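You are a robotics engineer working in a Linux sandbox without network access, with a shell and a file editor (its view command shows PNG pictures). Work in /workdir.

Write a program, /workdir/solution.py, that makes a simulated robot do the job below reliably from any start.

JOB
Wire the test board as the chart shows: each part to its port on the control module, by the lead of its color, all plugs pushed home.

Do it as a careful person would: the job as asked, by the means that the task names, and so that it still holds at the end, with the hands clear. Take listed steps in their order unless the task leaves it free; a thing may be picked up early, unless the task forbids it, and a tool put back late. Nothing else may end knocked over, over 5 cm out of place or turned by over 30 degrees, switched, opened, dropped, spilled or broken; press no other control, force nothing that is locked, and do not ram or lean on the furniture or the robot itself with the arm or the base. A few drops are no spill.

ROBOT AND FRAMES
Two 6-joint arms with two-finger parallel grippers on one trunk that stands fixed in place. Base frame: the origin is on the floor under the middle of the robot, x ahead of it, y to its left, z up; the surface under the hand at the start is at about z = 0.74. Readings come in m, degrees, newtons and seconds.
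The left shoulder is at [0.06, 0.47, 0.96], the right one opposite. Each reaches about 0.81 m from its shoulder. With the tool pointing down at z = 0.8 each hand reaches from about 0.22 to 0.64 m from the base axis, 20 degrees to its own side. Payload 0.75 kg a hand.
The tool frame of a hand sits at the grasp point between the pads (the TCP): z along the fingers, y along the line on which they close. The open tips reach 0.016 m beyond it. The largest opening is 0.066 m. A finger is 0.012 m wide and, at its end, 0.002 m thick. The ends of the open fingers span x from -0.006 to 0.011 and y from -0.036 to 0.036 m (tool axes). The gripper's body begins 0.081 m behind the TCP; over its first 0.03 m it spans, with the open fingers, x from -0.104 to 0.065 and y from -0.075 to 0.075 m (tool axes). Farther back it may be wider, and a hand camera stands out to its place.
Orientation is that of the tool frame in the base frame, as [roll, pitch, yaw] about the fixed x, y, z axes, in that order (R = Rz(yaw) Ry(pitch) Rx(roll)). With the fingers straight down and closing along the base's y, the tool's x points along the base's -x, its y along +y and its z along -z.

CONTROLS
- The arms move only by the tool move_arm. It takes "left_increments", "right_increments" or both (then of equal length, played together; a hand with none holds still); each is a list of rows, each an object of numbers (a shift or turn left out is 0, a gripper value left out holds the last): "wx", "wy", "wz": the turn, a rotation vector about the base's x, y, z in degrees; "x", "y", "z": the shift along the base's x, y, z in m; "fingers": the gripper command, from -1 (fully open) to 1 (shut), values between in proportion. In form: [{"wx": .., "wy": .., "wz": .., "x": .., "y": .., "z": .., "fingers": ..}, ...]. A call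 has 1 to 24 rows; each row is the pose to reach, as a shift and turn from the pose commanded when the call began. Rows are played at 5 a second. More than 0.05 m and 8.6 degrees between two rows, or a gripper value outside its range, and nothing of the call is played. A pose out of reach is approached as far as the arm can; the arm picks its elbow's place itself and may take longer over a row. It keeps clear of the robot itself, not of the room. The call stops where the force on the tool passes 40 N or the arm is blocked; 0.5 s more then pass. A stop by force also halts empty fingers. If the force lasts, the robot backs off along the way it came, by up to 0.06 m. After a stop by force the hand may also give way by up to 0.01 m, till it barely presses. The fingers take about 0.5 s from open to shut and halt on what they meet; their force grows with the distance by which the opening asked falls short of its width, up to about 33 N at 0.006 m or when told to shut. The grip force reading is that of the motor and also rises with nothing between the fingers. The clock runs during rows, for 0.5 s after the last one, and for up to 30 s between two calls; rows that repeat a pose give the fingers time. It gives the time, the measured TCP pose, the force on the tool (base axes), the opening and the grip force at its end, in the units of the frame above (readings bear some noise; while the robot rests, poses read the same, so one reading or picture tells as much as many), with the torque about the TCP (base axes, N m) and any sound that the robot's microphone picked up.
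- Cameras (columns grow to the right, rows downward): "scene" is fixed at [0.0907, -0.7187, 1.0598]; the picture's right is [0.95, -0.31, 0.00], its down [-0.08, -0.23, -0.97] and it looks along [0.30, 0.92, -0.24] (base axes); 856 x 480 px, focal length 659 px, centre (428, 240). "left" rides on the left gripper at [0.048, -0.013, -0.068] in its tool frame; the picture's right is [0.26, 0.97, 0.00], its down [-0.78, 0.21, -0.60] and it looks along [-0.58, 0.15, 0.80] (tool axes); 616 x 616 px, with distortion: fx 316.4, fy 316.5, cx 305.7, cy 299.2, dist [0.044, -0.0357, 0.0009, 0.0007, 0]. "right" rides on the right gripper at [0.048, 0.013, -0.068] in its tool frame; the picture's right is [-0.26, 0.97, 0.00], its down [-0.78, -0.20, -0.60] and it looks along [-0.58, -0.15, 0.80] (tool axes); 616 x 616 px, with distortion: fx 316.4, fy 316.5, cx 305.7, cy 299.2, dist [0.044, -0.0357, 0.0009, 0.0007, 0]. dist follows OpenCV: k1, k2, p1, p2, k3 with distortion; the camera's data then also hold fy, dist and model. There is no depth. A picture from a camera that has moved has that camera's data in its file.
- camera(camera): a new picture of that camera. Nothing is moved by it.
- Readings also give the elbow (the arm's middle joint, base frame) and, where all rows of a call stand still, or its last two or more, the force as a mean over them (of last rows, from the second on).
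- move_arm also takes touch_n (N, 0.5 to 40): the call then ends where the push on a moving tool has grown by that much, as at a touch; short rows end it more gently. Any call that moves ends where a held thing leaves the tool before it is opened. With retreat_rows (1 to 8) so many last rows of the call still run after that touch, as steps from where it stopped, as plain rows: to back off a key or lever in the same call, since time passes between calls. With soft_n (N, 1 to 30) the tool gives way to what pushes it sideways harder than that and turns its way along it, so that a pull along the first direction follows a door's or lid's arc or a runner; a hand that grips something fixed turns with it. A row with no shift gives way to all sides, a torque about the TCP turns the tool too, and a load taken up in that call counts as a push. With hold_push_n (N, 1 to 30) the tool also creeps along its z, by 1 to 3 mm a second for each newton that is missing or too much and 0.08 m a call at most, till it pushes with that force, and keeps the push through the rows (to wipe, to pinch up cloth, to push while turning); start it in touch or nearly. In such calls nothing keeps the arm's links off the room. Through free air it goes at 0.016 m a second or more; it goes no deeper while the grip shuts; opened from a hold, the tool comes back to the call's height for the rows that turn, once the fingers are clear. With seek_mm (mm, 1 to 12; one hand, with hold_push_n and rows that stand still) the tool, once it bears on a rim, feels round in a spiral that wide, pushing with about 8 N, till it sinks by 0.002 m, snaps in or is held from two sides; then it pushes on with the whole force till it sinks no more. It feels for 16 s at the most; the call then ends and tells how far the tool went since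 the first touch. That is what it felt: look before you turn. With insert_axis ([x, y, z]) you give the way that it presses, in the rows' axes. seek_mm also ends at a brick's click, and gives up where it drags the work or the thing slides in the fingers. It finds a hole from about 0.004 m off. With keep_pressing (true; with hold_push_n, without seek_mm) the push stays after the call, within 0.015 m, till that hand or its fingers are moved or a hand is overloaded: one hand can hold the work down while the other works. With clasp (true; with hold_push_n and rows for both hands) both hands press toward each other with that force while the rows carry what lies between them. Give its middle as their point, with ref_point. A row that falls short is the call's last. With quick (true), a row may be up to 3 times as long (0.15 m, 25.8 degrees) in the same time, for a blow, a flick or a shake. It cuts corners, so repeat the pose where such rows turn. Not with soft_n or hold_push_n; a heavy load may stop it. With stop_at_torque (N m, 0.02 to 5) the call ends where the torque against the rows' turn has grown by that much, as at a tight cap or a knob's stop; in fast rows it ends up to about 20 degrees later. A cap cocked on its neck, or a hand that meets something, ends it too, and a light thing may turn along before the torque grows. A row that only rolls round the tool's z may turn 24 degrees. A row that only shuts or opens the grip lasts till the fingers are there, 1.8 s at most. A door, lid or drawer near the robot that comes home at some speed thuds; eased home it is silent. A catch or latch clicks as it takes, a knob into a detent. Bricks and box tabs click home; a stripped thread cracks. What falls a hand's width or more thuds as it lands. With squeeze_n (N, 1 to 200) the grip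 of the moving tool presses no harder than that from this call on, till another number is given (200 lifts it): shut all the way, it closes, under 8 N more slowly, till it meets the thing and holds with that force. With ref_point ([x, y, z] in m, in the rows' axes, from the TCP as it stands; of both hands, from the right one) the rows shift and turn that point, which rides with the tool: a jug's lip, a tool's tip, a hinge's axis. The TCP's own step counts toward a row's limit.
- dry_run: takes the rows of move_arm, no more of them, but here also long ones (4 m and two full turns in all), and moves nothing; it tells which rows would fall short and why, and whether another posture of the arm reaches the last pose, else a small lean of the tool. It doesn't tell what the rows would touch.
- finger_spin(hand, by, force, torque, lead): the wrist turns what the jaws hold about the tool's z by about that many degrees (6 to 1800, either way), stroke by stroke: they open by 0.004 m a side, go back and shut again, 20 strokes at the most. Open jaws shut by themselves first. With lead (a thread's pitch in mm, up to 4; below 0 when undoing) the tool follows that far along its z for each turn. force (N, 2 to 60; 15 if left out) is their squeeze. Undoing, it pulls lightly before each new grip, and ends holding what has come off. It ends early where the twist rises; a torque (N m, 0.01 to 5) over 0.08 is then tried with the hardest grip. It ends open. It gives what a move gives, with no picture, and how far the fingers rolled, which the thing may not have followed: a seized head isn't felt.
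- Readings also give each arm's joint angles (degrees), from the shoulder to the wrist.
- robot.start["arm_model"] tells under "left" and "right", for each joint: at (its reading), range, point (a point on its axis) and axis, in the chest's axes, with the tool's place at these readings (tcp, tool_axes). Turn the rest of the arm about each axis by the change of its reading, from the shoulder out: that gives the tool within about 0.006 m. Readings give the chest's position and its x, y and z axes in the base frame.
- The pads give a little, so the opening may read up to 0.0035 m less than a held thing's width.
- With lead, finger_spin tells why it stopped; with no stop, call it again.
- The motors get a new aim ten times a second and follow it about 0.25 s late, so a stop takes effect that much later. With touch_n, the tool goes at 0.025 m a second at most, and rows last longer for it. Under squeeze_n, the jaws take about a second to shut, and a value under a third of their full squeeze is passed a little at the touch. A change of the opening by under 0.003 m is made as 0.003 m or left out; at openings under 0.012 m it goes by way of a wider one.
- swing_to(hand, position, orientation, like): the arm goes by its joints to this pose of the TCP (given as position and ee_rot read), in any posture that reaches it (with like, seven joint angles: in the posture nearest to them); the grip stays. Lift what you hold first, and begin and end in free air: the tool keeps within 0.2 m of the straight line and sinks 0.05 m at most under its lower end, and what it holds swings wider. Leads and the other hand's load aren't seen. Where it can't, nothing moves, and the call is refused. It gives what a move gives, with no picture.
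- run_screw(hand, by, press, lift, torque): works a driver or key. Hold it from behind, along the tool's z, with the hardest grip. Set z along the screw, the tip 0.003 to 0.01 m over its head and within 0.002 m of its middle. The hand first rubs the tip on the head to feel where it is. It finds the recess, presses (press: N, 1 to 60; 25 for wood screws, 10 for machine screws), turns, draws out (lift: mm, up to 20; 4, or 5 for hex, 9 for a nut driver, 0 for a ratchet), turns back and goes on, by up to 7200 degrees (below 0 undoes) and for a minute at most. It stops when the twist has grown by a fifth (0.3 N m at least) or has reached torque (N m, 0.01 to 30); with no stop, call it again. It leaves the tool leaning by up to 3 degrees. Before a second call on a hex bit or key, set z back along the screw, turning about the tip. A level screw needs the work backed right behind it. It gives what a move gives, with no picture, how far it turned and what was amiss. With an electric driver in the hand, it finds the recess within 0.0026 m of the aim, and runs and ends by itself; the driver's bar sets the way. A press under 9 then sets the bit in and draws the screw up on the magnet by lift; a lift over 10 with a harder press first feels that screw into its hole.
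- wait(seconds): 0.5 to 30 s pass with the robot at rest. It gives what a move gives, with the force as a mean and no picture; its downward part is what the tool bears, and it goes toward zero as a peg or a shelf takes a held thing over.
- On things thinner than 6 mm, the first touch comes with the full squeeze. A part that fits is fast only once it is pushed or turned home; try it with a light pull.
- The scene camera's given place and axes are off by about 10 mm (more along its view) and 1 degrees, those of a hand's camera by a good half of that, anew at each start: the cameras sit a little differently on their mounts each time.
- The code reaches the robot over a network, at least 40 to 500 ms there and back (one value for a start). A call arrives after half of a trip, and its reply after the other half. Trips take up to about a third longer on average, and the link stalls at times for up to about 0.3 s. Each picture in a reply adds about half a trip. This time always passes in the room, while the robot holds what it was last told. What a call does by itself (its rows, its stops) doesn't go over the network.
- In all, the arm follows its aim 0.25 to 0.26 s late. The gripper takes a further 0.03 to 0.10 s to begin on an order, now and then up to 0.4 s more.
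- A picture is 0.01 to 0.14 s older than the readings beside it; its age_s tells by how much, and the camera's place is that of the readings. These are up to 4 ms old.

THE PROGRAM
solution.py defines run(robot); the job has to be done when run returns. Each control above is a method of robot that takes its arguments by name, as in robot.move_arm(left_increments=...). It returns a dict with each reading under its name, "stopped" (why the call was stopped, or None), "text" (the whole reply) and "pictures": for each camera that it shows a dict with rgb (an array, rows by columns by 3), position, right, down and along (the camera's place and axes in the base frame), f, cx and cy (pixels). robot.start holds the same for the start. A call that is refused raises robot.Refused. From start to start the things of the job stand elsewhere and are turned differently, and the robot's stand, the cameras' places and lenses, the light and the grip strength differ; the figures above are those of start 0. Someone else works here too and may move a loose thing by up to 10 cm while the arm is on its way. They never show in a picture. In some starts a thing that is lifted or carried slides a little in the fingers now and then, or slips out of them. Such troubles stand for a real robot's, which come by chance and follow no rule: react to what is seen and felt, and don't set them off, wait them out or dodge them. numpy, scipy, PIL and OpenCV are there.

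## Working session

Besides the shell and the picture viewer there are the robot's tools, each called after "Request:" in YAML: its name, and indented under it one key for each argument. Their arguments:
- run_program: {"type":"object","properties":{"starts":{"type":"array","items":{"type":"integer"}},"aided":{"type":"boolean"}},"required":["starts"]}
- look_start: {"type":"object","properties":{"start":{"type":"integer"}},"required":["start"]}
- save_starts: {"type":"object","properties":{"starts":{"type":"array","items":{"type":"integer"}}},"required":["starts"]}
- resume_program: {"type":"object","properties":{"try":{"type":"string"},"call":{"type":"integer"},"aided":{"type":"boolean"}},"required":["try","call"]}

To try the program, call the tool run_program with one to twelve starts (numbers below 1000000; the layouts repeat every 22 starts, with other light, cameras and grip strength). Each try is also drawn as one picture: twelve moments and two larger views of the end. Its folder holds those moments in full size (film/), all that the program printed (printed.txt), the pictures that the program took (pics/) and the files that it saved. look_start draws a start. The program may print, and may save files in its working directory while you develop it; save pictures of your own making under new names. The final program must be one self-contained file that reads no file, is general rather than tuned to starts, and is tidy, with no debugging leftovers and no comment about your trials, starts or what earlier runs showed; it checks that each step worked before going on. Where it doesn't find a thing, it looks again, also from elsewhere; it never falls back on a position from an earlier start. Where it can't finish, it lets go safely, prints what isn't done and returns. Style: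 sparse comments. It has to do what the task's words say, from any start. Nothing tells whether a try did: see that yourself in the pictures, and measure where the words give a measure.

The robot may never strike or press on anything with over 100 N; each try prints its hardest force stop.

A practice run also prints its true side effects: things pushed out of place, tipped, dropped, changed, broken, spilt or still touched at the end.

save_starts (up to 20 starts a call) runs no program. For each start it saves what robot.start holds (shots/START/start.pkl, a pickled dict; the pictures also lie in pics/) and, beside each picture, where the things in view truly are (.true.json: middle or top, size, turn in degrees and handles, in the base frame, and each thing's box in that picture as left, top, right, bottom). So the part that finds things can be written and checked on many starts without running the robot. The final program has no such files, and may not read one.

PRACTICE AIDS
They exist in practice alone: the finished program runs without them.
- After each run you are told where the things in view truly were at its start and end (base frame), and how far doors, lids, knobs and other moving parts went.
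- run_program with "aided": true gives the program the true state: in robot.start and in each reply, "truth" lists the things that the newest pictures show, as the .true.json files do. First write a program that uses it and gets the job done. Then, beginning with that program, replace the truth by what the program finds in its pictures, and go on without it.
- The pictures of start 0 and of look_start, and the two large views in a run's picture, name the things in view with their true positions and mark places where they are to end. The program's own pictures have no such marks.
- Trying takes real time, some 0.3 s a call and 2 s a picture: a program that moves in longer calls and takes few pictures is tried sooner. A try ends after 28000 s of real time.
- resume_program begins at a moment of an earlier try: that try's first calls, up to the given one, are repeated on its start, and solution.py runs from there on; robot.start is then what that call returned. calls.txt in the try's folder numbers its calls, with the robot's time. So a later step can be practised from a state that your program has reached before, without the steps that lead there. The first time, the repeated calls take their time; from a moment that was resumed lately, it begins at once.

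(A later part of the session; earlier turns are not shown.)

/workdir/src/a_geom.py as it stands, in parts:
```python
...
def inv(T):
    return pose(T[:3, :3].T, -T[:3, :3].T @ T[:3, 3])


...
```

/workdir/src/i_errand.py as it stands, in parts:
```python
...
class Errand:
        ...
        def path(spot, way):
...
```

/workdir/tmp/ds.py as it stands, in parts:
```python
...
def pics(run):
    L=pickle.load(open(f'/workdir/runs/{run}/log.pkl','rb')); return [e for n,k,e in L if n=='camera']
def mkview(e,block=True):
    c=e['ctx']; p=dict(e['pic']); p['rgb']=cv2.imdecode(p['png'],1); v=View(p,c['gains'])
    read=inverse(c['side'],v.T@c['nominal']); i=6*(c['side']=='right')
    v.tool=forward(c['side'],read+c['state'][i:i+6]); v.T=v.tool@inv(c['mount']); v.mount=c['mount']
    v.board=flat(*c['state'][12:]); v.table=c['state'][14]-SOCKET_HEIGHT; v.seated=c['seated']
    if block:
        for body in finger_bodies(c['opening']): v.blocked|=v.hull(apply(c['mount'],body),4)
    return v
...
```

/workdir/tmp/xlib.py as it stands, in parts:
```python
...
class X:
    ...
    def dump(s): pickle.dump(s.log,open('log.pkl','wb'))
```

Request:
run_program:
  starts: [0,1,2,4,5,7,10,13,16,17,18,21]
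  aided: true

```text
start 0: the program ran to its end; ended at 96 s after 57 calls; force stops 0; side effects: none; picture: runs/032_start0/film.png
truly, at the start (base frame, m): yellow lead middle [0.215, 0.031, 0.743]; yellow plug middle [0.212, 0.237, 0.748], turned 1.0 degrees; yellow plug middle [0.217, -0.175, 0.748], turned -179.0 degrees; red lead middle [0.318, 0.19, 0.743]; red plug middle [0.332, 0.396, 0.748], turned -3.0 degrees; red plug middle [0.308, -0.015, 0.748], turned 176.0 degrees; white lead middle [0.384, 0.036, 0.743]; white plug middle [0.42, 0.238, 0.748], turned -19.0 degrees; white plug middle [0.388, -0.168, 0.748], turned -176.0 degrees; blue lead middle [0.349, 0.033, 0.743]; blue plug middle [0.373, 0.237, 0.748], turned 0.0 degrees; blue plug middle [0.33, -0.172, 0.748], turned 179.0 degrees; green lead middle [0.407, 0.114, 0.743]; green plug middle [0.386, 0.319, 0.748], turned 6.0 degrees; green plug middle [0.428, -0.091, 0.748], turned -174.0 degrees; thumb nut middle [0.51, 0.591, 0.864], turned -90.0 degrees
truly, at the end (base frame, m): yellow lead middle [0.215, 0.031, 0.743]; yellow plug middle [0.212, 0.237, 0.748], turned 1.0 degrees; yellow plug middle [0.217, -0.175, 0.748], turned -179.0 degrees; red lead middle [0.318, 0.19, 0.743]; red plug middle [0.332, 0.396, 0.748], turned -3.0 degrees; red plug middle [0.308, -0.015, 0.748], turned 176.0 degrees; white lead middle [0.384, 0.036, 0.743]; white plug middle [0.42, 0.238, 0.748], turned -19.0 degrees; white plug middle [0.388, -0.168, 0.748], turned -176.0 degrees; blue lead middle [0.349, 0.033, 0.743]; blue plug middle [0.373, 0.237, 0.748], turned 0.0 degrees; blue plug middle [0.33, -0.172, 0.748], turned 179.0 degrees; green lead middle [0.407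, 0.114, 0.743]; green plug middle [0.386, 0.319, 0.748], turned 6.0 degrees; green plug middle [0.428, -0.091, 0.748], turned -174.0 degrees; wiring chart middle [0.736, 0.022, 0.873], turned -86.0 degrees
r0+ r1+ r2+ r4+ r5+ r6+ l0- l1- l3- l5- l7-

start 1: the program ran to its end; ended at 80 s after 53 calls; force stops 0; side effects: none; picture: runs/032_start1/film.png
truly, at the start (base frame, m): yellow lead middle [0.324, 0.208, 0.743]; yellow plug middle [0.344, 0.412, 0.748], turned -4.0 degrees; yellow plug middle [0.29, 0.005, 0.748], turned 168.0 degrees; red lead middle [0.309, 0.049, 0.745]; red plug middle [0.291, 0.253, 0.748], turned 12.0 degrees; red plug middle [0.302, -0.157, 0.748], turned 176.0 degrees; white lead middle [0.433, 0.205, 0.743]; white plug middle [0.486, 0.403, 0.748], turned -14.0 degrees; white plug middle [0.412, 0.004, 0.748], turned -176.0 degrees; blue lead middle [0.379, 0.054, 0.743]; blue plug middle [0.406, 0.258, 0.748], turned -6.0 degrees; blue plug middle [0.359, -0.151, 0.748], turned 173.0 degrees; green lead middle [0.429, 0.139, 0.745]; green plug middle [0.413, 0.345, 0.748], turned 1.0 degrees; green plug middle [0.454, -0.065, 0.748], turned -174.0 degrees; thumb nut middle [0.56, 0.591, 0.864], turned -90.0 degrees
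truly, at the end (base frame, m): yellow lead middle [0.324, 0.208, 0.743]; yellow plug middle [0.344, 0.412, 0.748], turned -4.0 degrees; yellow plug middle [0.29, 0.005, 0.748], turned 168.0 degrees; red lead middle [0.309, 0.049, 0.745]; red plug middle [0.291, 0.253, 0.748], turned 12.0 degrees; red plug middle [0.302, -0.157, 0.748], turned 176.0 degrees; white lead middle [0.433, 0.205, 0.743]; white plug middle [0.486, 0.403, 0.748], turned -14.0 degrees; white plug middle [0.412, 0.004, 0.748], turned -176.0 degrees; blue lead middle [0.379, 0.054, 0.743]; blue plug middle [0.406, 0.258, 0.748], turned -6.0 degrees; blue plug middle [0.359, -0.151, 0.748], turned 173.0 degrees; green lead middle [0.429, 0.139, 0.745]; green plug middle [0.413, 0.345, 0.748], turned 1.0 degrees; green plug middle [0.454, -0.065, 0.748], turned -174.0 degrees; wiring chart middle [0.772, 0.046, 0.873], turned -93.0 degrees
r0+ r1- r2+ r4+ r5- r6+ l1- l3- l5- l7+

start 2: the program ran to its end; ended at 74 s after 53 calls; force stops 0; side effects: none; picture: runs/032_start2/film.png
truly, at the start (base frame, m): yellow lead middle [0.248, 0.015, 0.743]; yellow plug middle [0.232, 0.22, 0.748], turned 5.0 degrees; yellow plug middle [0.267, -0.19, 0.748], turned -172.0 degrees; red lead middle [0.296, 0.124, 0.743]; red plug middle [0.346, 0.324, 0.748], turned -10.0 degrees; red plug middle [0.272, -0.079, 0.748], turned -176.0 degrees; white lead middle [0.321, 0.119, 0.745]; white plug middle [0.28, 0.321, 0.748], turned 10.0 degrees; white plug middle [0.338, -0.085, 0.748], turned 177.0 degrees; blue lead middle [0.362, -0.017, 0.743]; blue plug middle [0.396, 0.186, 0.748], turned -10.0 degrees; blue plug middle [0.324, -0.219, 0.748], turned 168.0 degrees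; green lead middle [0.427, 0.076, 0.743]; green plug middle [0.412, 0.282, 0.748], turned 4.0 degrees; green plug middle [0.441, -0.129, 0.748], turned -176.0 degrees; scaled impeller middle [0.495, 0.45, 0.752], turned -70.0 degrees
truly, at the end (base frame, m): yellow lead middle [0.248, 0.015, 0.743]; yellow plug middle [0.232, 0.22, 0.748], turned 5.0 degrees; yellow plug middle [0.267, -0.19, 0.748], turned -172.0 degrees; red lead middle [0.296, 0.124, 0.743]; red plug middle [0.346, 0.324, 0.748], turned -10.0 degrees; red plug middle [0.272, -0.079, 0.748], turned -176.0 degrees; white lead middle [0.321, 0.119, 0.745]; white plug middle [0.28, 0.321, 0.748], turned 10.0 degrees; white plug middle [0.338, -0.085, 0.748], turned 177.0 degrees; blue lead middle [0.362, -0.017, 0.743]; blue plug middle [0.396, 0.186, 0.748], turned -10.0 degrees; blue plug middle [0.324, -0.219, 0.748], turned 168.0 degrees; green lead middle [0.427, 0.076, 0.743]; green plug middle [0.412, 0.282, 0.748], turned 4.0 degrees; green plug middle [0.441, -0.129, 0.748], turned -176.0 degrees; wiring chart middle [0.803, 0.005, 0.873], turned -73.0 degrees
r0+ r1+ r2+ r3+ r4+ r5+ r6+ r7+ l3- l7+

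start 4: the program ran to its end; ended at 83 s after 53 calls; force stops 0; side effects: none; picture: runs/032_start4/film.png
truly, at the start (base frame, m): yellow lead middle [0.237, 0.12, 0.743]; yellow plug middle [0.227, 0.325, 0.748], turned 4.0 degrees; yellow plug middle [0.235, -0.087, 0.748], turned 177.0 degrees; red lead middle [0.26, 0.019, 0.743]; red plug middle [0.267, 0.225, 0.748], turned -1.0 degrees; red plug middle [0.251, -0.186, 0.748], turned 178.0 degrees; white lead middle [0.301, 0.097, 0.743]; white plug middle [0.266, 0.3, 0.748], turned 13.0 degrees; white plug middle [0.334, -0.107, 0.748], turned -170.0 degrees; blue lead middle [0.346, -0.006, 0.743]; blue plug middle [0.346, 0.2, 0.748], turned 0.0 degrees; blue plug middle [0.346, -0.212, 0.748], turned 180.0 degrees; green lead middle [0.423, -0.023, 0.743]; green plug middle [0.411, 0.183, 0.748], turned 3.0 degrees; green plug middle [0.434, -0.228, 0.748], turned -177.0 degrees; scaled impeller middle [0.495, 0.45, 0.752], turned -70.0 degrees
truly, at the end (base frame, m): yellow lead middle [0.237, 0.12, 0.743]; yellow plug middle [0.227, 0.325, 0.748], turned 4.0 degrees; yellow plug middle [0.235, -0.087, 0.748], turned 177.0 degrees; red lead middle [0.26, 0.019, 0.743]; red plug middle [0.267, 0.225, 0.748], turned -1.0 degrees; red plug middle [0.251, -0.186, 0.748], turned 178.0 degrees; white lead middle [0.301, 0.097, 0.743]; white plug middle [0.266, 0.3, 0.748], turned 13.0 degrees; white plug middle [0.334, -0.107, 0.748], turned -170.0 degrees; blue lead middle [0.346, -0.006, 0.743]; blue plug middle [0.346, 0.2, 0.748], turned 0.0 degrees; blue plug middle [0.346, -0.212, 0.748], turned 180.0 degrees; green lead middle [0.423, -0.023, 0.743]; green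 plug middle [0.411, 0.183, 0.748], turned 3.0 degrees; green plug middle [0.434, -0.228, 0.748], turned -177.0 degrees; wiring chart middle [0.794, -0.018, 0.873], turned -99.0 degrees
r0+ r1+ r2+ r3+ r4+ r5+ r6+ r7+ l3- l7+

start 5: the program ran to its end; ended at 84 s after 57 calls; force stops 0; side effects: none; picture: runs/032_start5/film.png
truly, at the start (base frame, m): yellow lead middle [0.217, 0.1, 0.743]; yellow plug middle [0.223, 0.306, 0.748], turned -2.0 degrees; yellow plug middle [0.212, -0.106, 0.748], turned 178.0 degrees; red lead middle [0.368, 0.285, 0.743]; red plug middle [0.396, 0.489, 0.748], turned -7.0 degrees; red plug middle [0.349, 0.08, 0.748], turned 174.0 degrees; white lead middle [0.295, 0.137, 0.743]; white plug middle [0.313, 0.342, 0.748], turned -5.0 degrees; white plug middle [0.277, -0.068, 0.748], turned 175.0 degrees; blue lead middle [0.403, 0.089, 0.743]; blue plug middle [0.384, 0.293, 0.748], turned 2.0 degrees; blue plug middle [0.424, -0.116, 0.748], turned -174.0 degrees; green lead middle [0.391, 0.086, 0.744]; green plug middle [0.429, 0.285, 0.748], turned 0.0 degrees; green plug middle [0.349, -0.113, 0.748], turned 176.0 degrees; scaled impeller middle [0.495, 0.55, 0.752], turned -70.0 degrees
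truly, at the end (base frame, m): yellow lead middle [0.217, 0.1, 0.743]; yellow plug middle [0.223, 0.306, 0.748], turned -2.0 degrees; yellow plug middle [0.212, -0.106, 0.748], turned 178.0 degrees; red lead middle [0.368, 0.285, 0.743]; red plug middle [0.396, 0.489, 0.748], turned -7.0 degrees; red plug middle [0.349, 0.08, 0.748], turned 174.0 degrees; white lead middle [0.295, 0.137, 0.743]; white plug middle [0.313, 0.342, 0.748], turned -5.0 degrees; white plug middle [0.277, -0.068, 0.748], turned 175.0 degrees; blue lead middle [0.403, 0.089, 0.743]; blue plug middle [0.384, 0.293, 0.748], turned 2.0 degrees; blue plug middle [0.424, -0.116, 0.748], turned -174.0 degrees; green lead middle [0.391, 0.086, 0.744]; green plug middle [0.429, 0.285, 0.748], turned 0.0 degrees; green plug middle [0.349, -0.113, 0.748], turned 176.0 degrees; wiring chart middle [0.792, 0.224, 0.873], turned -87.0 degrees
r1+ r2- r4- r5+ r6+ l0+ l1+ l2+ l3+ l5+ l7+

start 7: the program ran to its end; ended at 76 s after 55 calls; force stops 0; side effects: none; picture: runs/032_start7/film.png
truly, at the start (base frame, m): yellow lead middle [0.34, 0.228, 0.743]; yellow plug middle [0.37, 0.431, 0.748], turned -7.0 degrees; yellow plug middle [0.305, 0.024, 0.748], turned 172.0 degrees; red lead middle [0.339, 0.067, 0.744]; red plug middle [0.292, 0.267, 0.748], turned 12.0 degrees; red plug middle [0.353, -0.134, 0.748], turned 171.0 degrees; white lead middle [0.371, 0.123, 0.745]; white plug middle [0.376, 0.322, 0.748], turned 14.0 degrees; white plug middle [0.323, -0.075, 0.748], turned 169.0 degrees; blue lead middle [0.415, 0.166, 0.743]; blue plug middle [0.43, 0.372, 0.748], turned -4.0 degrees; blue plug middle [0.4, -0.039, 0.748], turned 176.0 degrees; green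 lead middle [0.46, 0.077, 0.743]; green plug middle [0.466, 0.283, 0.748], turned -2.0 degrees; green plug middle [0.454, -0.129, 0.748], turned 178.0 degrees; thumb nut middle [0.56, 0.641, 0.864], turned -90.0 degrees
truly, at the end (base frame, m): yellow lead middle [0.34, 0.228, 0.743]; yellow plug middle [0.37, 0.431, 0.748], turned -7.0 degrees; yellow plug middle [0.305, 0.024, 0.748], turned 172.0 degrees; red lead middle [0.339, 0.067, 0.744]; red plug middle [0.292, 0.267, 0.748], turned 12.0 degrees; red plug middle [0.353, -0.134, 0.748], turned 171.0 degrees; white lead middle [0.371, 0.123, 0.745]; white plug middle [0.376, 0.322, 0.748], turned 14.0 degrees; white plug middle [0.323, -0.075, 0.748], turned 169.0 degrees; blue lead middle [0.415, 0.166, 0.743]; blue plug middle [0.43, 0.372, 0.748], turned -4.0 degrees; blue plug middle [0.4, -0.039, 0.748], turned 176.0 degrees; green lead middle [0.46, 0.077, 0.743]; green plug middle [0.466, 0.283, 0.748], turned -2.0 degrees; green plug middle [0.454, -0.129, 0.748], turned 178.0 degrees; wiring chart middle [0.859, 0.204, 0.873], turned -73.0 degrees
r1+ r2+ r4- r5+ r6+ l0+ l1+ l3+ l5+ l7+

start 10: the program ran to its end; ended at 86 s after 53 calls; force stops 0; side effects: none; picture: runs/032_start10/film.png
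truly, at the start (base frame, m): yellow lead middle [0.289, 0.075, 0.744]; yellow plug middle [0.248, 0.275, 0.748], turned 17.0 degrees; yellow plug middle [0.354, -0.116, 0.748], turned -151.0 degrees; red lead middle [0.259, -0.036, 0.743]; red plug middle [0.267, 0.17, 0.748], turned -5.0 degrees; red plug middle [0.251, -0.241, 0.748], turned 178.0 degrees; white lead middle [0.321, -0.015, 0.743]; white plug middle [0.306, 0.188, 0.748], turned 11.0 degrees; white plug middle [0.319, -0.22, 0.748], turned -177.0 degrees; blue lead middle [0.353, 0.051, 0.743]; blue plug middle [0.308, 0.252, 0.748], turned 18.0 degrees; blue plug middle [0.394, -0.151, 0.748], turned -168.0 degrees; green lead middle [0.42, -0.061, 0.743]; green plug middle [0.411, 0.145, 0.748], turned 2.0 degrees; green plug middle [0.429, -0.267, 0.748], turned -178.0 degrees; wiring chart middle [0.731, -0.008, 0.873], turned -97.0 degrees
truly, at the end (base frame, m): yellow lead middle [0.289, 0.075, 0.744]; yellow plug middle [0.248, 0.275, 0.748], turned 17.0 degrees; yellow plug middle [0.354, -0.116, 0.748], turned -151.0 degrees; red lead middle [0.259, -0.036, 0.743]; red plug middle [0.267, 0.17, 0.748], turned -5.0 degrees; red plug middle [0.251, -0.241, 0.748], turned 178.0 degrees; white lead middle [0.321, -0.015, 0.743]; white plug middle [0.306, 0.188, 0.748], turned 11.0 degrees; white plug middle [0.319, -0.22, 0.748], turned -177.0 degrees; blue lead middle [0.353, 0.051, 0.743]; blue plug middle [0.308, 0.252, 0.748], turned 18.0 degrees; blue plug middle [0.394, -0.151, 0.748], turned -168.0 degrees; green lead middle [0.42, -0.061, 0.743]; green plug middle [0.411, 0.145, 0.748], turned 2.0 degrees; green plug middle [0.429, -0.267, 0.748], turned -178.0 degrees;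 wiring chart middle [0.731, -0.008, 0.873], turned -97.0 degrees
r0+ r1+ r2+ r3+ r4- r5+ r6- r7+ l7+

start 13: the program ran to its end; ended at 73 s after 53 calls; force stops 0; side effects: none; picture: runs/032_start13/film.png
truly, at the start (base frame, m): yellow lead middle [0.298, -0.086, 0.743]; yellow plug middle [0.312, 0.117, 0.748], turned 6.0 degrees; yellow plug middle [0.265, -0.288, 0.748], turned 175.0 degrees; red lead middle [0.252, -0.016, 0.744]; red plug middle [0.219, 0.188, 0.748], turned 10.0 degrees; red plug middle [0.292, -0.218, 0.748], turned -166.0 degrees; white lead middle [0.295, 0.056, 0.744]; white plug middle [0.278, 0.261, 0.748], turned 4.0 degrees; white plug middle [0.308, -0.15, 0.748], turned 180.0 degrees; blue lead middle [0.352, 0.021, 0.743]; blue plug middle [0.324, 0.225, 0.748], turned 8.0 degrees; blue plug middle [0.373, -0.184, 0.748], turned -176.0 degrees; green lead middle [0.406, -0.065, 0.743]; green plug middle [0.433, 0.139, 0.748], turned -7.0 degrees; green plug middle [0.379, -0.269, 0.748], turned 171.0 degrees; thumb nut middle [0.51, 0.491, 0.864], turned -90.0 degrees
truly, at the end (base frame, m): yellow lead middle [0.298, -0.086, 0.743]; yellow plug middle [0.312, 0.117, 0.748], turned 6.0 degrees; yellow plug middle [0.265, -0.288, 0.748], turned 175.0 degrees; red lead middle [0.252, -0.016, 0.744]; red plug middle [0.219, 0.188, 0.748], turned 10.0 degrees; red plug middle [0.292, -0.218, 0.748], turned -166.0 degrees; white lead middle [0.295, 0.056, 0.744]; white plug middle [0.278, 0.261, 0.748], turned 4.0 degrees; white plug middle [0.308, -0.15, 0.748], turned 180.0 degrees; blue lead middle [0.352, 0.021, 0.743]; blue plug middle [0.324, 0.225, 0.748], turned 8.0 degrees;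 blue plug middle [0.373, -0.184, 0.748], turned -176.0 degrees; green lead middle [0.406, -0.065, 0.743]; green plug middle [0.433, 0.139, 0.748], turned -7.0 degrees; green plug middle [0.379, -0.269, 0.748], turned 171.0 degrees; wiring chart middle [0.815, -0.084, 0.873], turned -102.0 degrees
r0+ r1+ r2+ r3+ r4+ r5+ r6+ r7+ l7-

start 16: the program ran to its end; ended at 94 s after 55 calls; force stops 0; side effects: none; picture: runs/032_start16/film.png
truly, at the start (base frame, m): yellow lead middle [0.23, 0.217, 0.743]; yellow plug middle [0.243, 0.423, 0.748], turned -4.0 degrees; yellow plug middle [0.218, 0.011, 0.748], turned 177.0 degrees; red lead middle [0.308, 0.239, 0.743]; red plug middle [0.32, 0.444, 0.748], turned -6.0 degrees; red plug middle [0.301, 0.034, 0.748], turned 177.0 degrees; white lead middle [0.286, 0.116, 0.744]; white plug middle [0.339, 0.315, 0.748], turned -21.0 degrees; white plug middle [0.253, -0.087, 0.748], turned 169.0 degrees; blue lead middle [0.35, 0.08, 0.743]; blue plug middle [0.378, 0.284, 0.748], turned -8.0 degrees; blue plug middle [0.323, -0.124, 0.748], turned 172.0 degrees; green lead middle [0.406, 0.182, 0.743]; green plug middle [0.387, 0.387, 0.748], turned 5.0 degrees; green plug middle [0.424, -0.023, 0.748], turned -175.0 degrees; thumb nut middle [0.51, 0.641, 0.864], turned -90.0 degrees
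truly, at the end (base frame, m): yellow lead middle [0.23, 0.217, 0.743]; yellow plug middle [0.243, 0.423, 0.748], turned -4.0 degrees; yellow plug middle [0.218, 0.011, 0.748], turned 177.0 degrees; red lead middle [0.308, 0.239, 0.743]; red plug middle [0.32, 0.444, 0.748], turned -6.0 degrees; red plug middle [0.301, 0.034, 0.748], turned 177.0 degrees; white lead middle [0.286, 0.116, 0.744]; white plug middle [0.339, 0.315, 0.748], turned -21.0 degrees; white plug middle [0.253, -0.087, 0.748], turned 169.0 degrees; blue lead middle [0.35, 0.08, 0.743]; blue plug middle [0.378, 0.284, 0.748], turned -8.0 degrees; blue plug middle [0.323, -0.124, 0.748], turned 172.0 degrees; green lead middle [0.406, 0.182, 0.743]; green plug middle [0.387, 0.387, 0.748], turned 5.0 degrees; green plug middle [0.424, -0.023, 0.748], turned -175.0 degrees; wiring chart middle [0.807, 0.191, 0.873], turned -103.0 degrees
r1+ r2- r4- r5+ r6+ l0+ l1+ l2+ l3+ l5+ l7+

start 17: the program ran to its end; ended at 75 s after 53 calls; force stops 0; side effects: none; picture: runs/032_start17/film.png
truly, at the start (base frame, m): yellow lead middle [0.274, 0.097, 0.743]; yellow plug middle [0.275, 0.303, 0.748], turned 0.0 degrees; yellow plug middle [0.272, -0.109, 0.748], turned 180.0 degrees; red lead middle [0.347, 0.145, 0.743]; red plug middle [0.373, 0.35, 0.748], turned -7.0 degrees; red plug middle [0.322, -0.059, 0.748], turned 173.0 degrees; white lead middle [0.411, 0.18, 0.743]; white plug middle [0.412, 0.386, 0.748], turned 0.0 degrees; white plug middle [0.409, -0.026, 0.748], turned 180.0 degrees; blue lead middle [0.45, 0.04, 0.743]; blue plug middle [0.439, 0.245, 0.748], turned 3.0 degrees; blue plug middle [0.461, -0.166, 0.748], turned -177.0 degrees; green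 lead middle [0.471, 0.172, 0.743]; green plug middle [0.459, 0.378, 0.748], turned 4.0 degrees; green plug middle [0.484, -0.033, 0.748], turned -176.0 degrees; thumb nut middle [0.56, 0.591, 0.864], turned -90.0 degrees
truly, at the end (base frame, m): yellow lead middle [0.274, 0.097, 0.743]; yellow plug middle [0.275, 0.303, 0.748], turned 0.0 degrees; yellow plug middle [0.272, -0.109, 0.748], turned 180.0 degrees; red lead middle [0.347, 0.145, 0.743]; red plug middle [0.373, 0.35, 0.748], turned -7.0 degrees; red plug middle [0.322, -0.059, 0.748], turned 173.0 degrees; white lead middle [0.411, 0.18, 0.743]; white plug middle [0.412, 0.386, 0.748], turned 0.0 degrees; white plug middle [0.409, -0.026, 0.748], turned 180.0 degrees; blue lead middle [0.45, 0.04, 0.743]; blue plug middle [0.439, 0.245, 0.748], turned 3.0 degrees; blue plug middle [0.461, -0.166, 0.748], turned -177.0 degrees; green lead middle [0.471, 0.172, 0.743]; green plug middle [0.459, 0.378, 0.748], turned 4.0 degrees; green plug middle [0.484, -0.033, 0.748], turned -176.0 degrees; wiring chart middle [0.811, 0.184, 0.873], turned -88.0 degrees
r0+ r1+ r2- r4- r5+ r6+ l1+ l3+ l5+ l7+

start 18: the program ran to its end; ended at 90 s after 51 calls; force stops 0; side effects: none; picture: runs/032_start18/film.png
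truly, at the start (base frame, m): yellow lead middle [0.405, 0.149, 0.743]; yellow plug middle [0.405, 0.355, 0.748], turned -2.0 degrees; yellow plug middle [0.397, -0.057, 0.748], turned 173.0 degrees; red lead middle [0.349, 0.112, 0.743]; red plug middle [0.348, 0.318, 0.748], turned 0.0 degrees; red plug middle [0.349, -0.094, 0.748], turned -180.0 degrees; white lead middle [0.386, 0.008, 0.743]; white plug middle [0.389, 0.214, 0.748], turned 0.0 degrees; white plug middle [0.381, -0.198, 0.748], turned 179.0 degrees; blue lead middle [0.426, 0.09, 0.743]; blue plug middle [0.421, 0.296, 0.748], turned 3.0 degrees; blue plug middle [0.433, -0.116, 0.748], turned -175.0 degrees; green lead middle [0.464, 0.019, 0.743]; green plug middle [0.457, 0.225, 0.748], turned 2.0 degrees; green plug middle [0.47, -0.187, 0.748], turned -178.0 degrees; scaled impeller middle [0.545, 0.45, 0.752], turned -70.0 degrees
truly, at the end (base frame, m): yellow lead middle [0.405, 0.149, 0.743]; yellow plug middle [0.405, 0.355, 0.748], turned -2.0 degrees; yellow plug middle [0.397, -0.057, 0.748], turned 173.0 degrees; red lead middle [0.349, 0.112, 0.743]; red plug middle [0.348, 0.318, 0.748], turned 0.0 degrees; red plug middle [0.349, -0.094, 0.748], turned -180.0 degrees; white lead middle [0.386, 0.008, 0.743]; white plug middle [0.389, 0.214, 0.748], turned 0.0 degrees; white plug middle [0.381, -0.198, 0.748], turned 179.0 degrees; blue lead middle [0.426, 0.09, 0.743]; blue plug middle [0.421, 0.296, 0.748], turned 3.0 degrees; blue plug middle [0.433, -0.116, 0.748], turned -175.0 degrees; green lead middle [0.464, 0.019, 0.743]; green plug middle [0.457, 0.225, 0.748], turned 2.0 degrees; green plug middle [0.47, -0.187, 0.748], turned -178.0 degrees; wiring chart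 middle [0.828, -0.014, 0.873], turned -107.0 degrees
r0+ r1+ r2+ r3- r4+ r5- r6+ l3- l7+

start 21: the program ran to its end; ended at 84 s after 55 calls; force stops 0; side effects: none; picture: runs/032_start21/film.png
truly, at the start (base frame, m): yellow lead middle [0.279, 0.239, 0.743]; yellow plug middle [0.312, 0.439, 0.748], turned -2.0 degrees; yellow plug middle [0.263, 0.039, 0.748], turned -170.0 degrees; red lead middle [0.271, 0.081, 0.744]; red plug middle [0.246, 0.285, 0.748], turned 13.0 degrees; red plug middle [0.278, -0.125, 0.748], turned -179.0 degrees; white lead middle [0.308, 0.181, 0.744]; white plug middle [0.262, 0.38, 0.748], turned 20.0 degrees; white plug middle [0.336, -0.023, 0.748], turned -172.0 degrees; blue lead middle [0.384, 0.286, 0.744]; blue plug middle [0.399, 0.492, 0.748], turned -4.0 degrees; blue plug middle [0.368, 0.081, 0.748], turned 174.0 degrees; green lead middle [0.379, 0.135, 0.743]; green plug middle [0.333, 0.336, 0.748], turned 13.0 degrees; green plug middle [0.425, -0.066, 0.748], turned -167.0 degrees; thumb nut middle [0.51, 0.641, 0.864], turned -90.0 degrees
truly, at the end (base frame, m): yellow lead middle [0.279, 0.239, 0.743]; yellow plug middle [0.312, 0.439, 0.748], turned -2.0 degrees; yellow plug middle [0.263, 0.039, 0.748], turned -170.0 degrees; red lead middle [0.271, 0.081, 0.744]; red plug middle [0.246, 0.285, 0.748], turned 13.0 degrees; red plug middle [0.278, -0.125, 0.748], turned -179.0 degrees; white lead middle [0.308, 0.181, 0.744]; white plug middle [0.262, 0.38, 0.748], turned 20.0 degrees; white plug middle [0.336, -0.023, 0.748], turned -172.0 degrees; blue lead middle [0.384, 0.286, 0.744]; blue plug middle [0.399, 0.492, 0.748], turned -4.0 degrees; blue plug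 middle [0.368, 0.081, 0.748], turned 174.0 degrees; green lead middle [0.379, 0.135, 0.743]; green plug middle [0.333, 0.336, 0.748], turned 13.0 degrees; green plug middle [0.425, -0.066, 0.748], turned -167.0 degrees; wiring chart middle [0.809, 0.124, 0.873], turned -82.0 degrees
r1+ r2+ r4+ r5+ r6+ l0- l1+ l2+ l3- l5+ l7+
```

```bash
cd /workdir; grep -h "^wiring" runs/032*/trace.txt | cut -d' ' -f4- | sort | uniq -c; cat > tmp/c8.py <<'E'
exec(open('/workdir/tmp/ds.py').read())
import glob,os
out=[]
for d in sorted(glob.glob('/workdir/runs/032_start*')):
    run=os.path.basename(d)
    for e in pics(run):
        if 'ctx' in e and e['ctx']['caller'][-2]=='run':
            v=mkview(e); out.append((run,e['ctx']['side'],dict(pic=e['pic'],ctx=e['ctx']),inv(v.T)@v.board,0))
pickle.dump(out,open('/workdir/tmp/chart2.pkl','wb')); print(len(out))
E
python3 tmp/c8.py; python3 tmp/c4.py tmp/chart2.pkl | cut -c1-150
```

```text
     27 None
     94 {'green': ('wash motor', 'port 2'), 'blue': ('inlet valve', 'port 1'), 'white': ('sensor', 'port 4'), 'red': ('heater', 'port 3'), 'yellow': ('door switch', 'port 5')}
121
6 032_start0 left none (16, {87: 'green'}) []
7 032_start0 left none (14, {79: 'green', 60: 'yellow'}) []
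8 032_start0 left none (13, {78: 'green', 61: 'yellow'}) []
9 032_start0 left none (15, {77: 'green'}) []
10 032_start0 left none (13, {84: 'green'}) []
12 032_start1 right four (11, {39: 'red', 107: 'green', 51: 'blue', 82: 'yellow'}) []
15 032_start1 right four (11, {39: 'red', 95: 'green', 48: 'blue', 72: 'yellow'}) []
17 032_start1 left none (12, {109: 'green', 92: 'yellow'}) []
18 032_start1 left none (13, {117: 'green', 63: 'blue', 100: 'yellow'}) []
19 032_start1 left four (15, {42: 'red', 123: 'green', 72: 'blue', 102: 'yellow'}) []
25 032_start10 right none (7, {65: 'green', 25: 'blue', 55: 'yellow'}) []
27 032_start10 right four (11, {38: 'red', 85: 'green', 47: 'blue', 68: 'yellow'}) []
38 032_start13 left none (8, {47: 'red', 95: 'green'}) []
40 032_start16 right none (5, {54: 'green'}) []
41 032_start16 right none (3, {35: 'green', 24: 'yellow'}) []
52 032_start17 right none (4, {31: 'green', 23: 'yellow'}) []
53 032_start17 right none (3, {24: 'green', 17: 'yellow'}) []
63 032_start18 right none (10, {95: 'green', 46: 'blue', 72: 'yellow'}) []
65 032_start18 right four (13, {42: 'red', 88: 'green', 52: 'blue', 69: 'yellow'}) []
67 032_start18 left none (8, {97: 'green', 55: 'blue', 73: 'yellow'}) []
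77 032_start2 left none (6, {89: 'green'}) []
84 032_start21 left none (4, {40: 'red', 122: 'green', 80: 'blue'}) []
87 032_start21 left none (3, {147: 'green', 125: 'yellow'}) []
98 032_start4 left none (9, {157: 'green', 98: 'blue', 132: 'yellow'}) []
101 032_start5 right none (5, {24: 'green', 12: 'yellow'}) []
102 032_start5 right none (3, {20: 'green', 8: 'yellow'}) []
113 032_start7 right none (5, {13: 'green'}) []
Counter({'ok': 94, 'none': 22, 'four': 5})
[[ 0.37  0.48  0.87  0.33  0.41]
 [ 0.9   0.25  0.43  0.26  0.02]
 [-0.02  0.07  0.42  0.35  0.83]
 [ 0.21  0.87  0.4   0.02  0.06]
 [ 0.27 -0.09  0.21  0.84  0.11]]
[[ 0.26  0.36  0.78  0.19  0.29]
 [ 0.81  0.08  0.28  0.05 -0.07]
 [-0.13 -0.03  0.32  0.17  0.75]
 [ 0.06  0.72  0.31 -0.16  0.  ]
 [ 0.17 -0.24  0.08  0.74 -0.02]]
margin [0.22 0.38 0.29 0.36 0.38]
```

View /workdir/tmp/v.png

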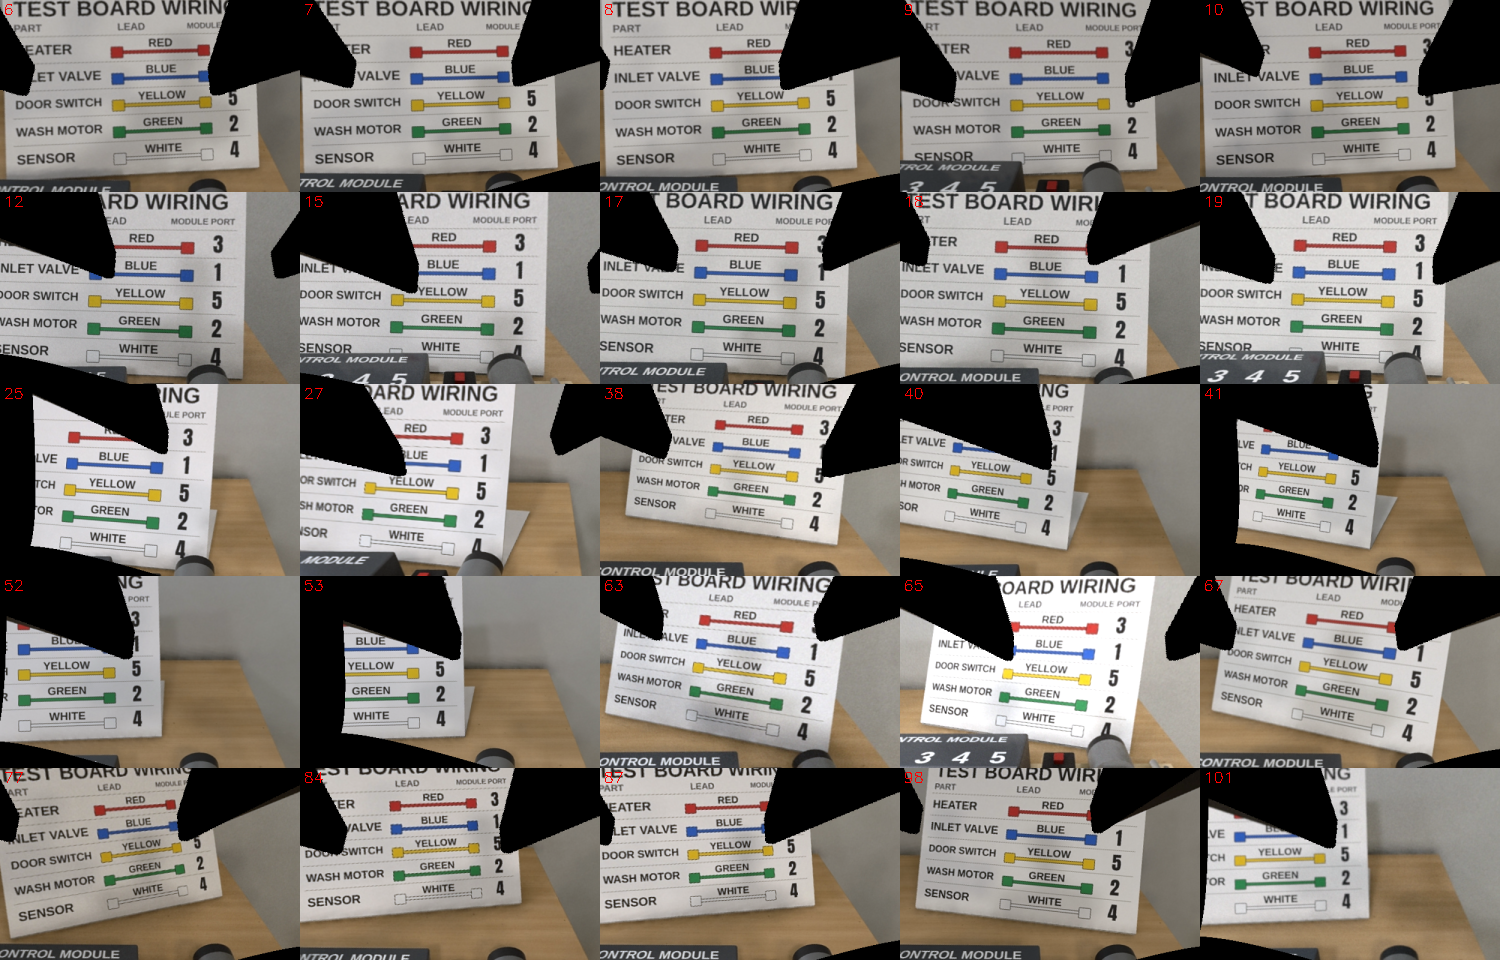

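```bash
cd /workdir && cp -r src old/src_032 && cat tmp/build.sh && tmp/build.sh final && wc -l solution.py src/*
```

```text
#!/bin/bash
# usage: build.sh [extra.py]  (dev build)   |   build.sh final
cd /workdir
if [ "$1" = final ]; then cat src/[a-y]_*.py | grep -v '#D$' > solution.py; else cat src/[a-y]_*.py "$@" tmp/hooks.py > solution.py; fi
python3 -m py_compile solution.py
  2062 solution.py
   117 src/a_geom.py
   179 src/b_edges.py
   169 src/c_models.py
   279 src/d_plugs.py
    62 src/d_sheet.py
   160 src/e_arm.py
    71 src/f_room.py
   233 src/g_plan.py
   213 src/h_bench.py
   533 src/i_errand.py
    81 src/j_job.py
  4159 total
```

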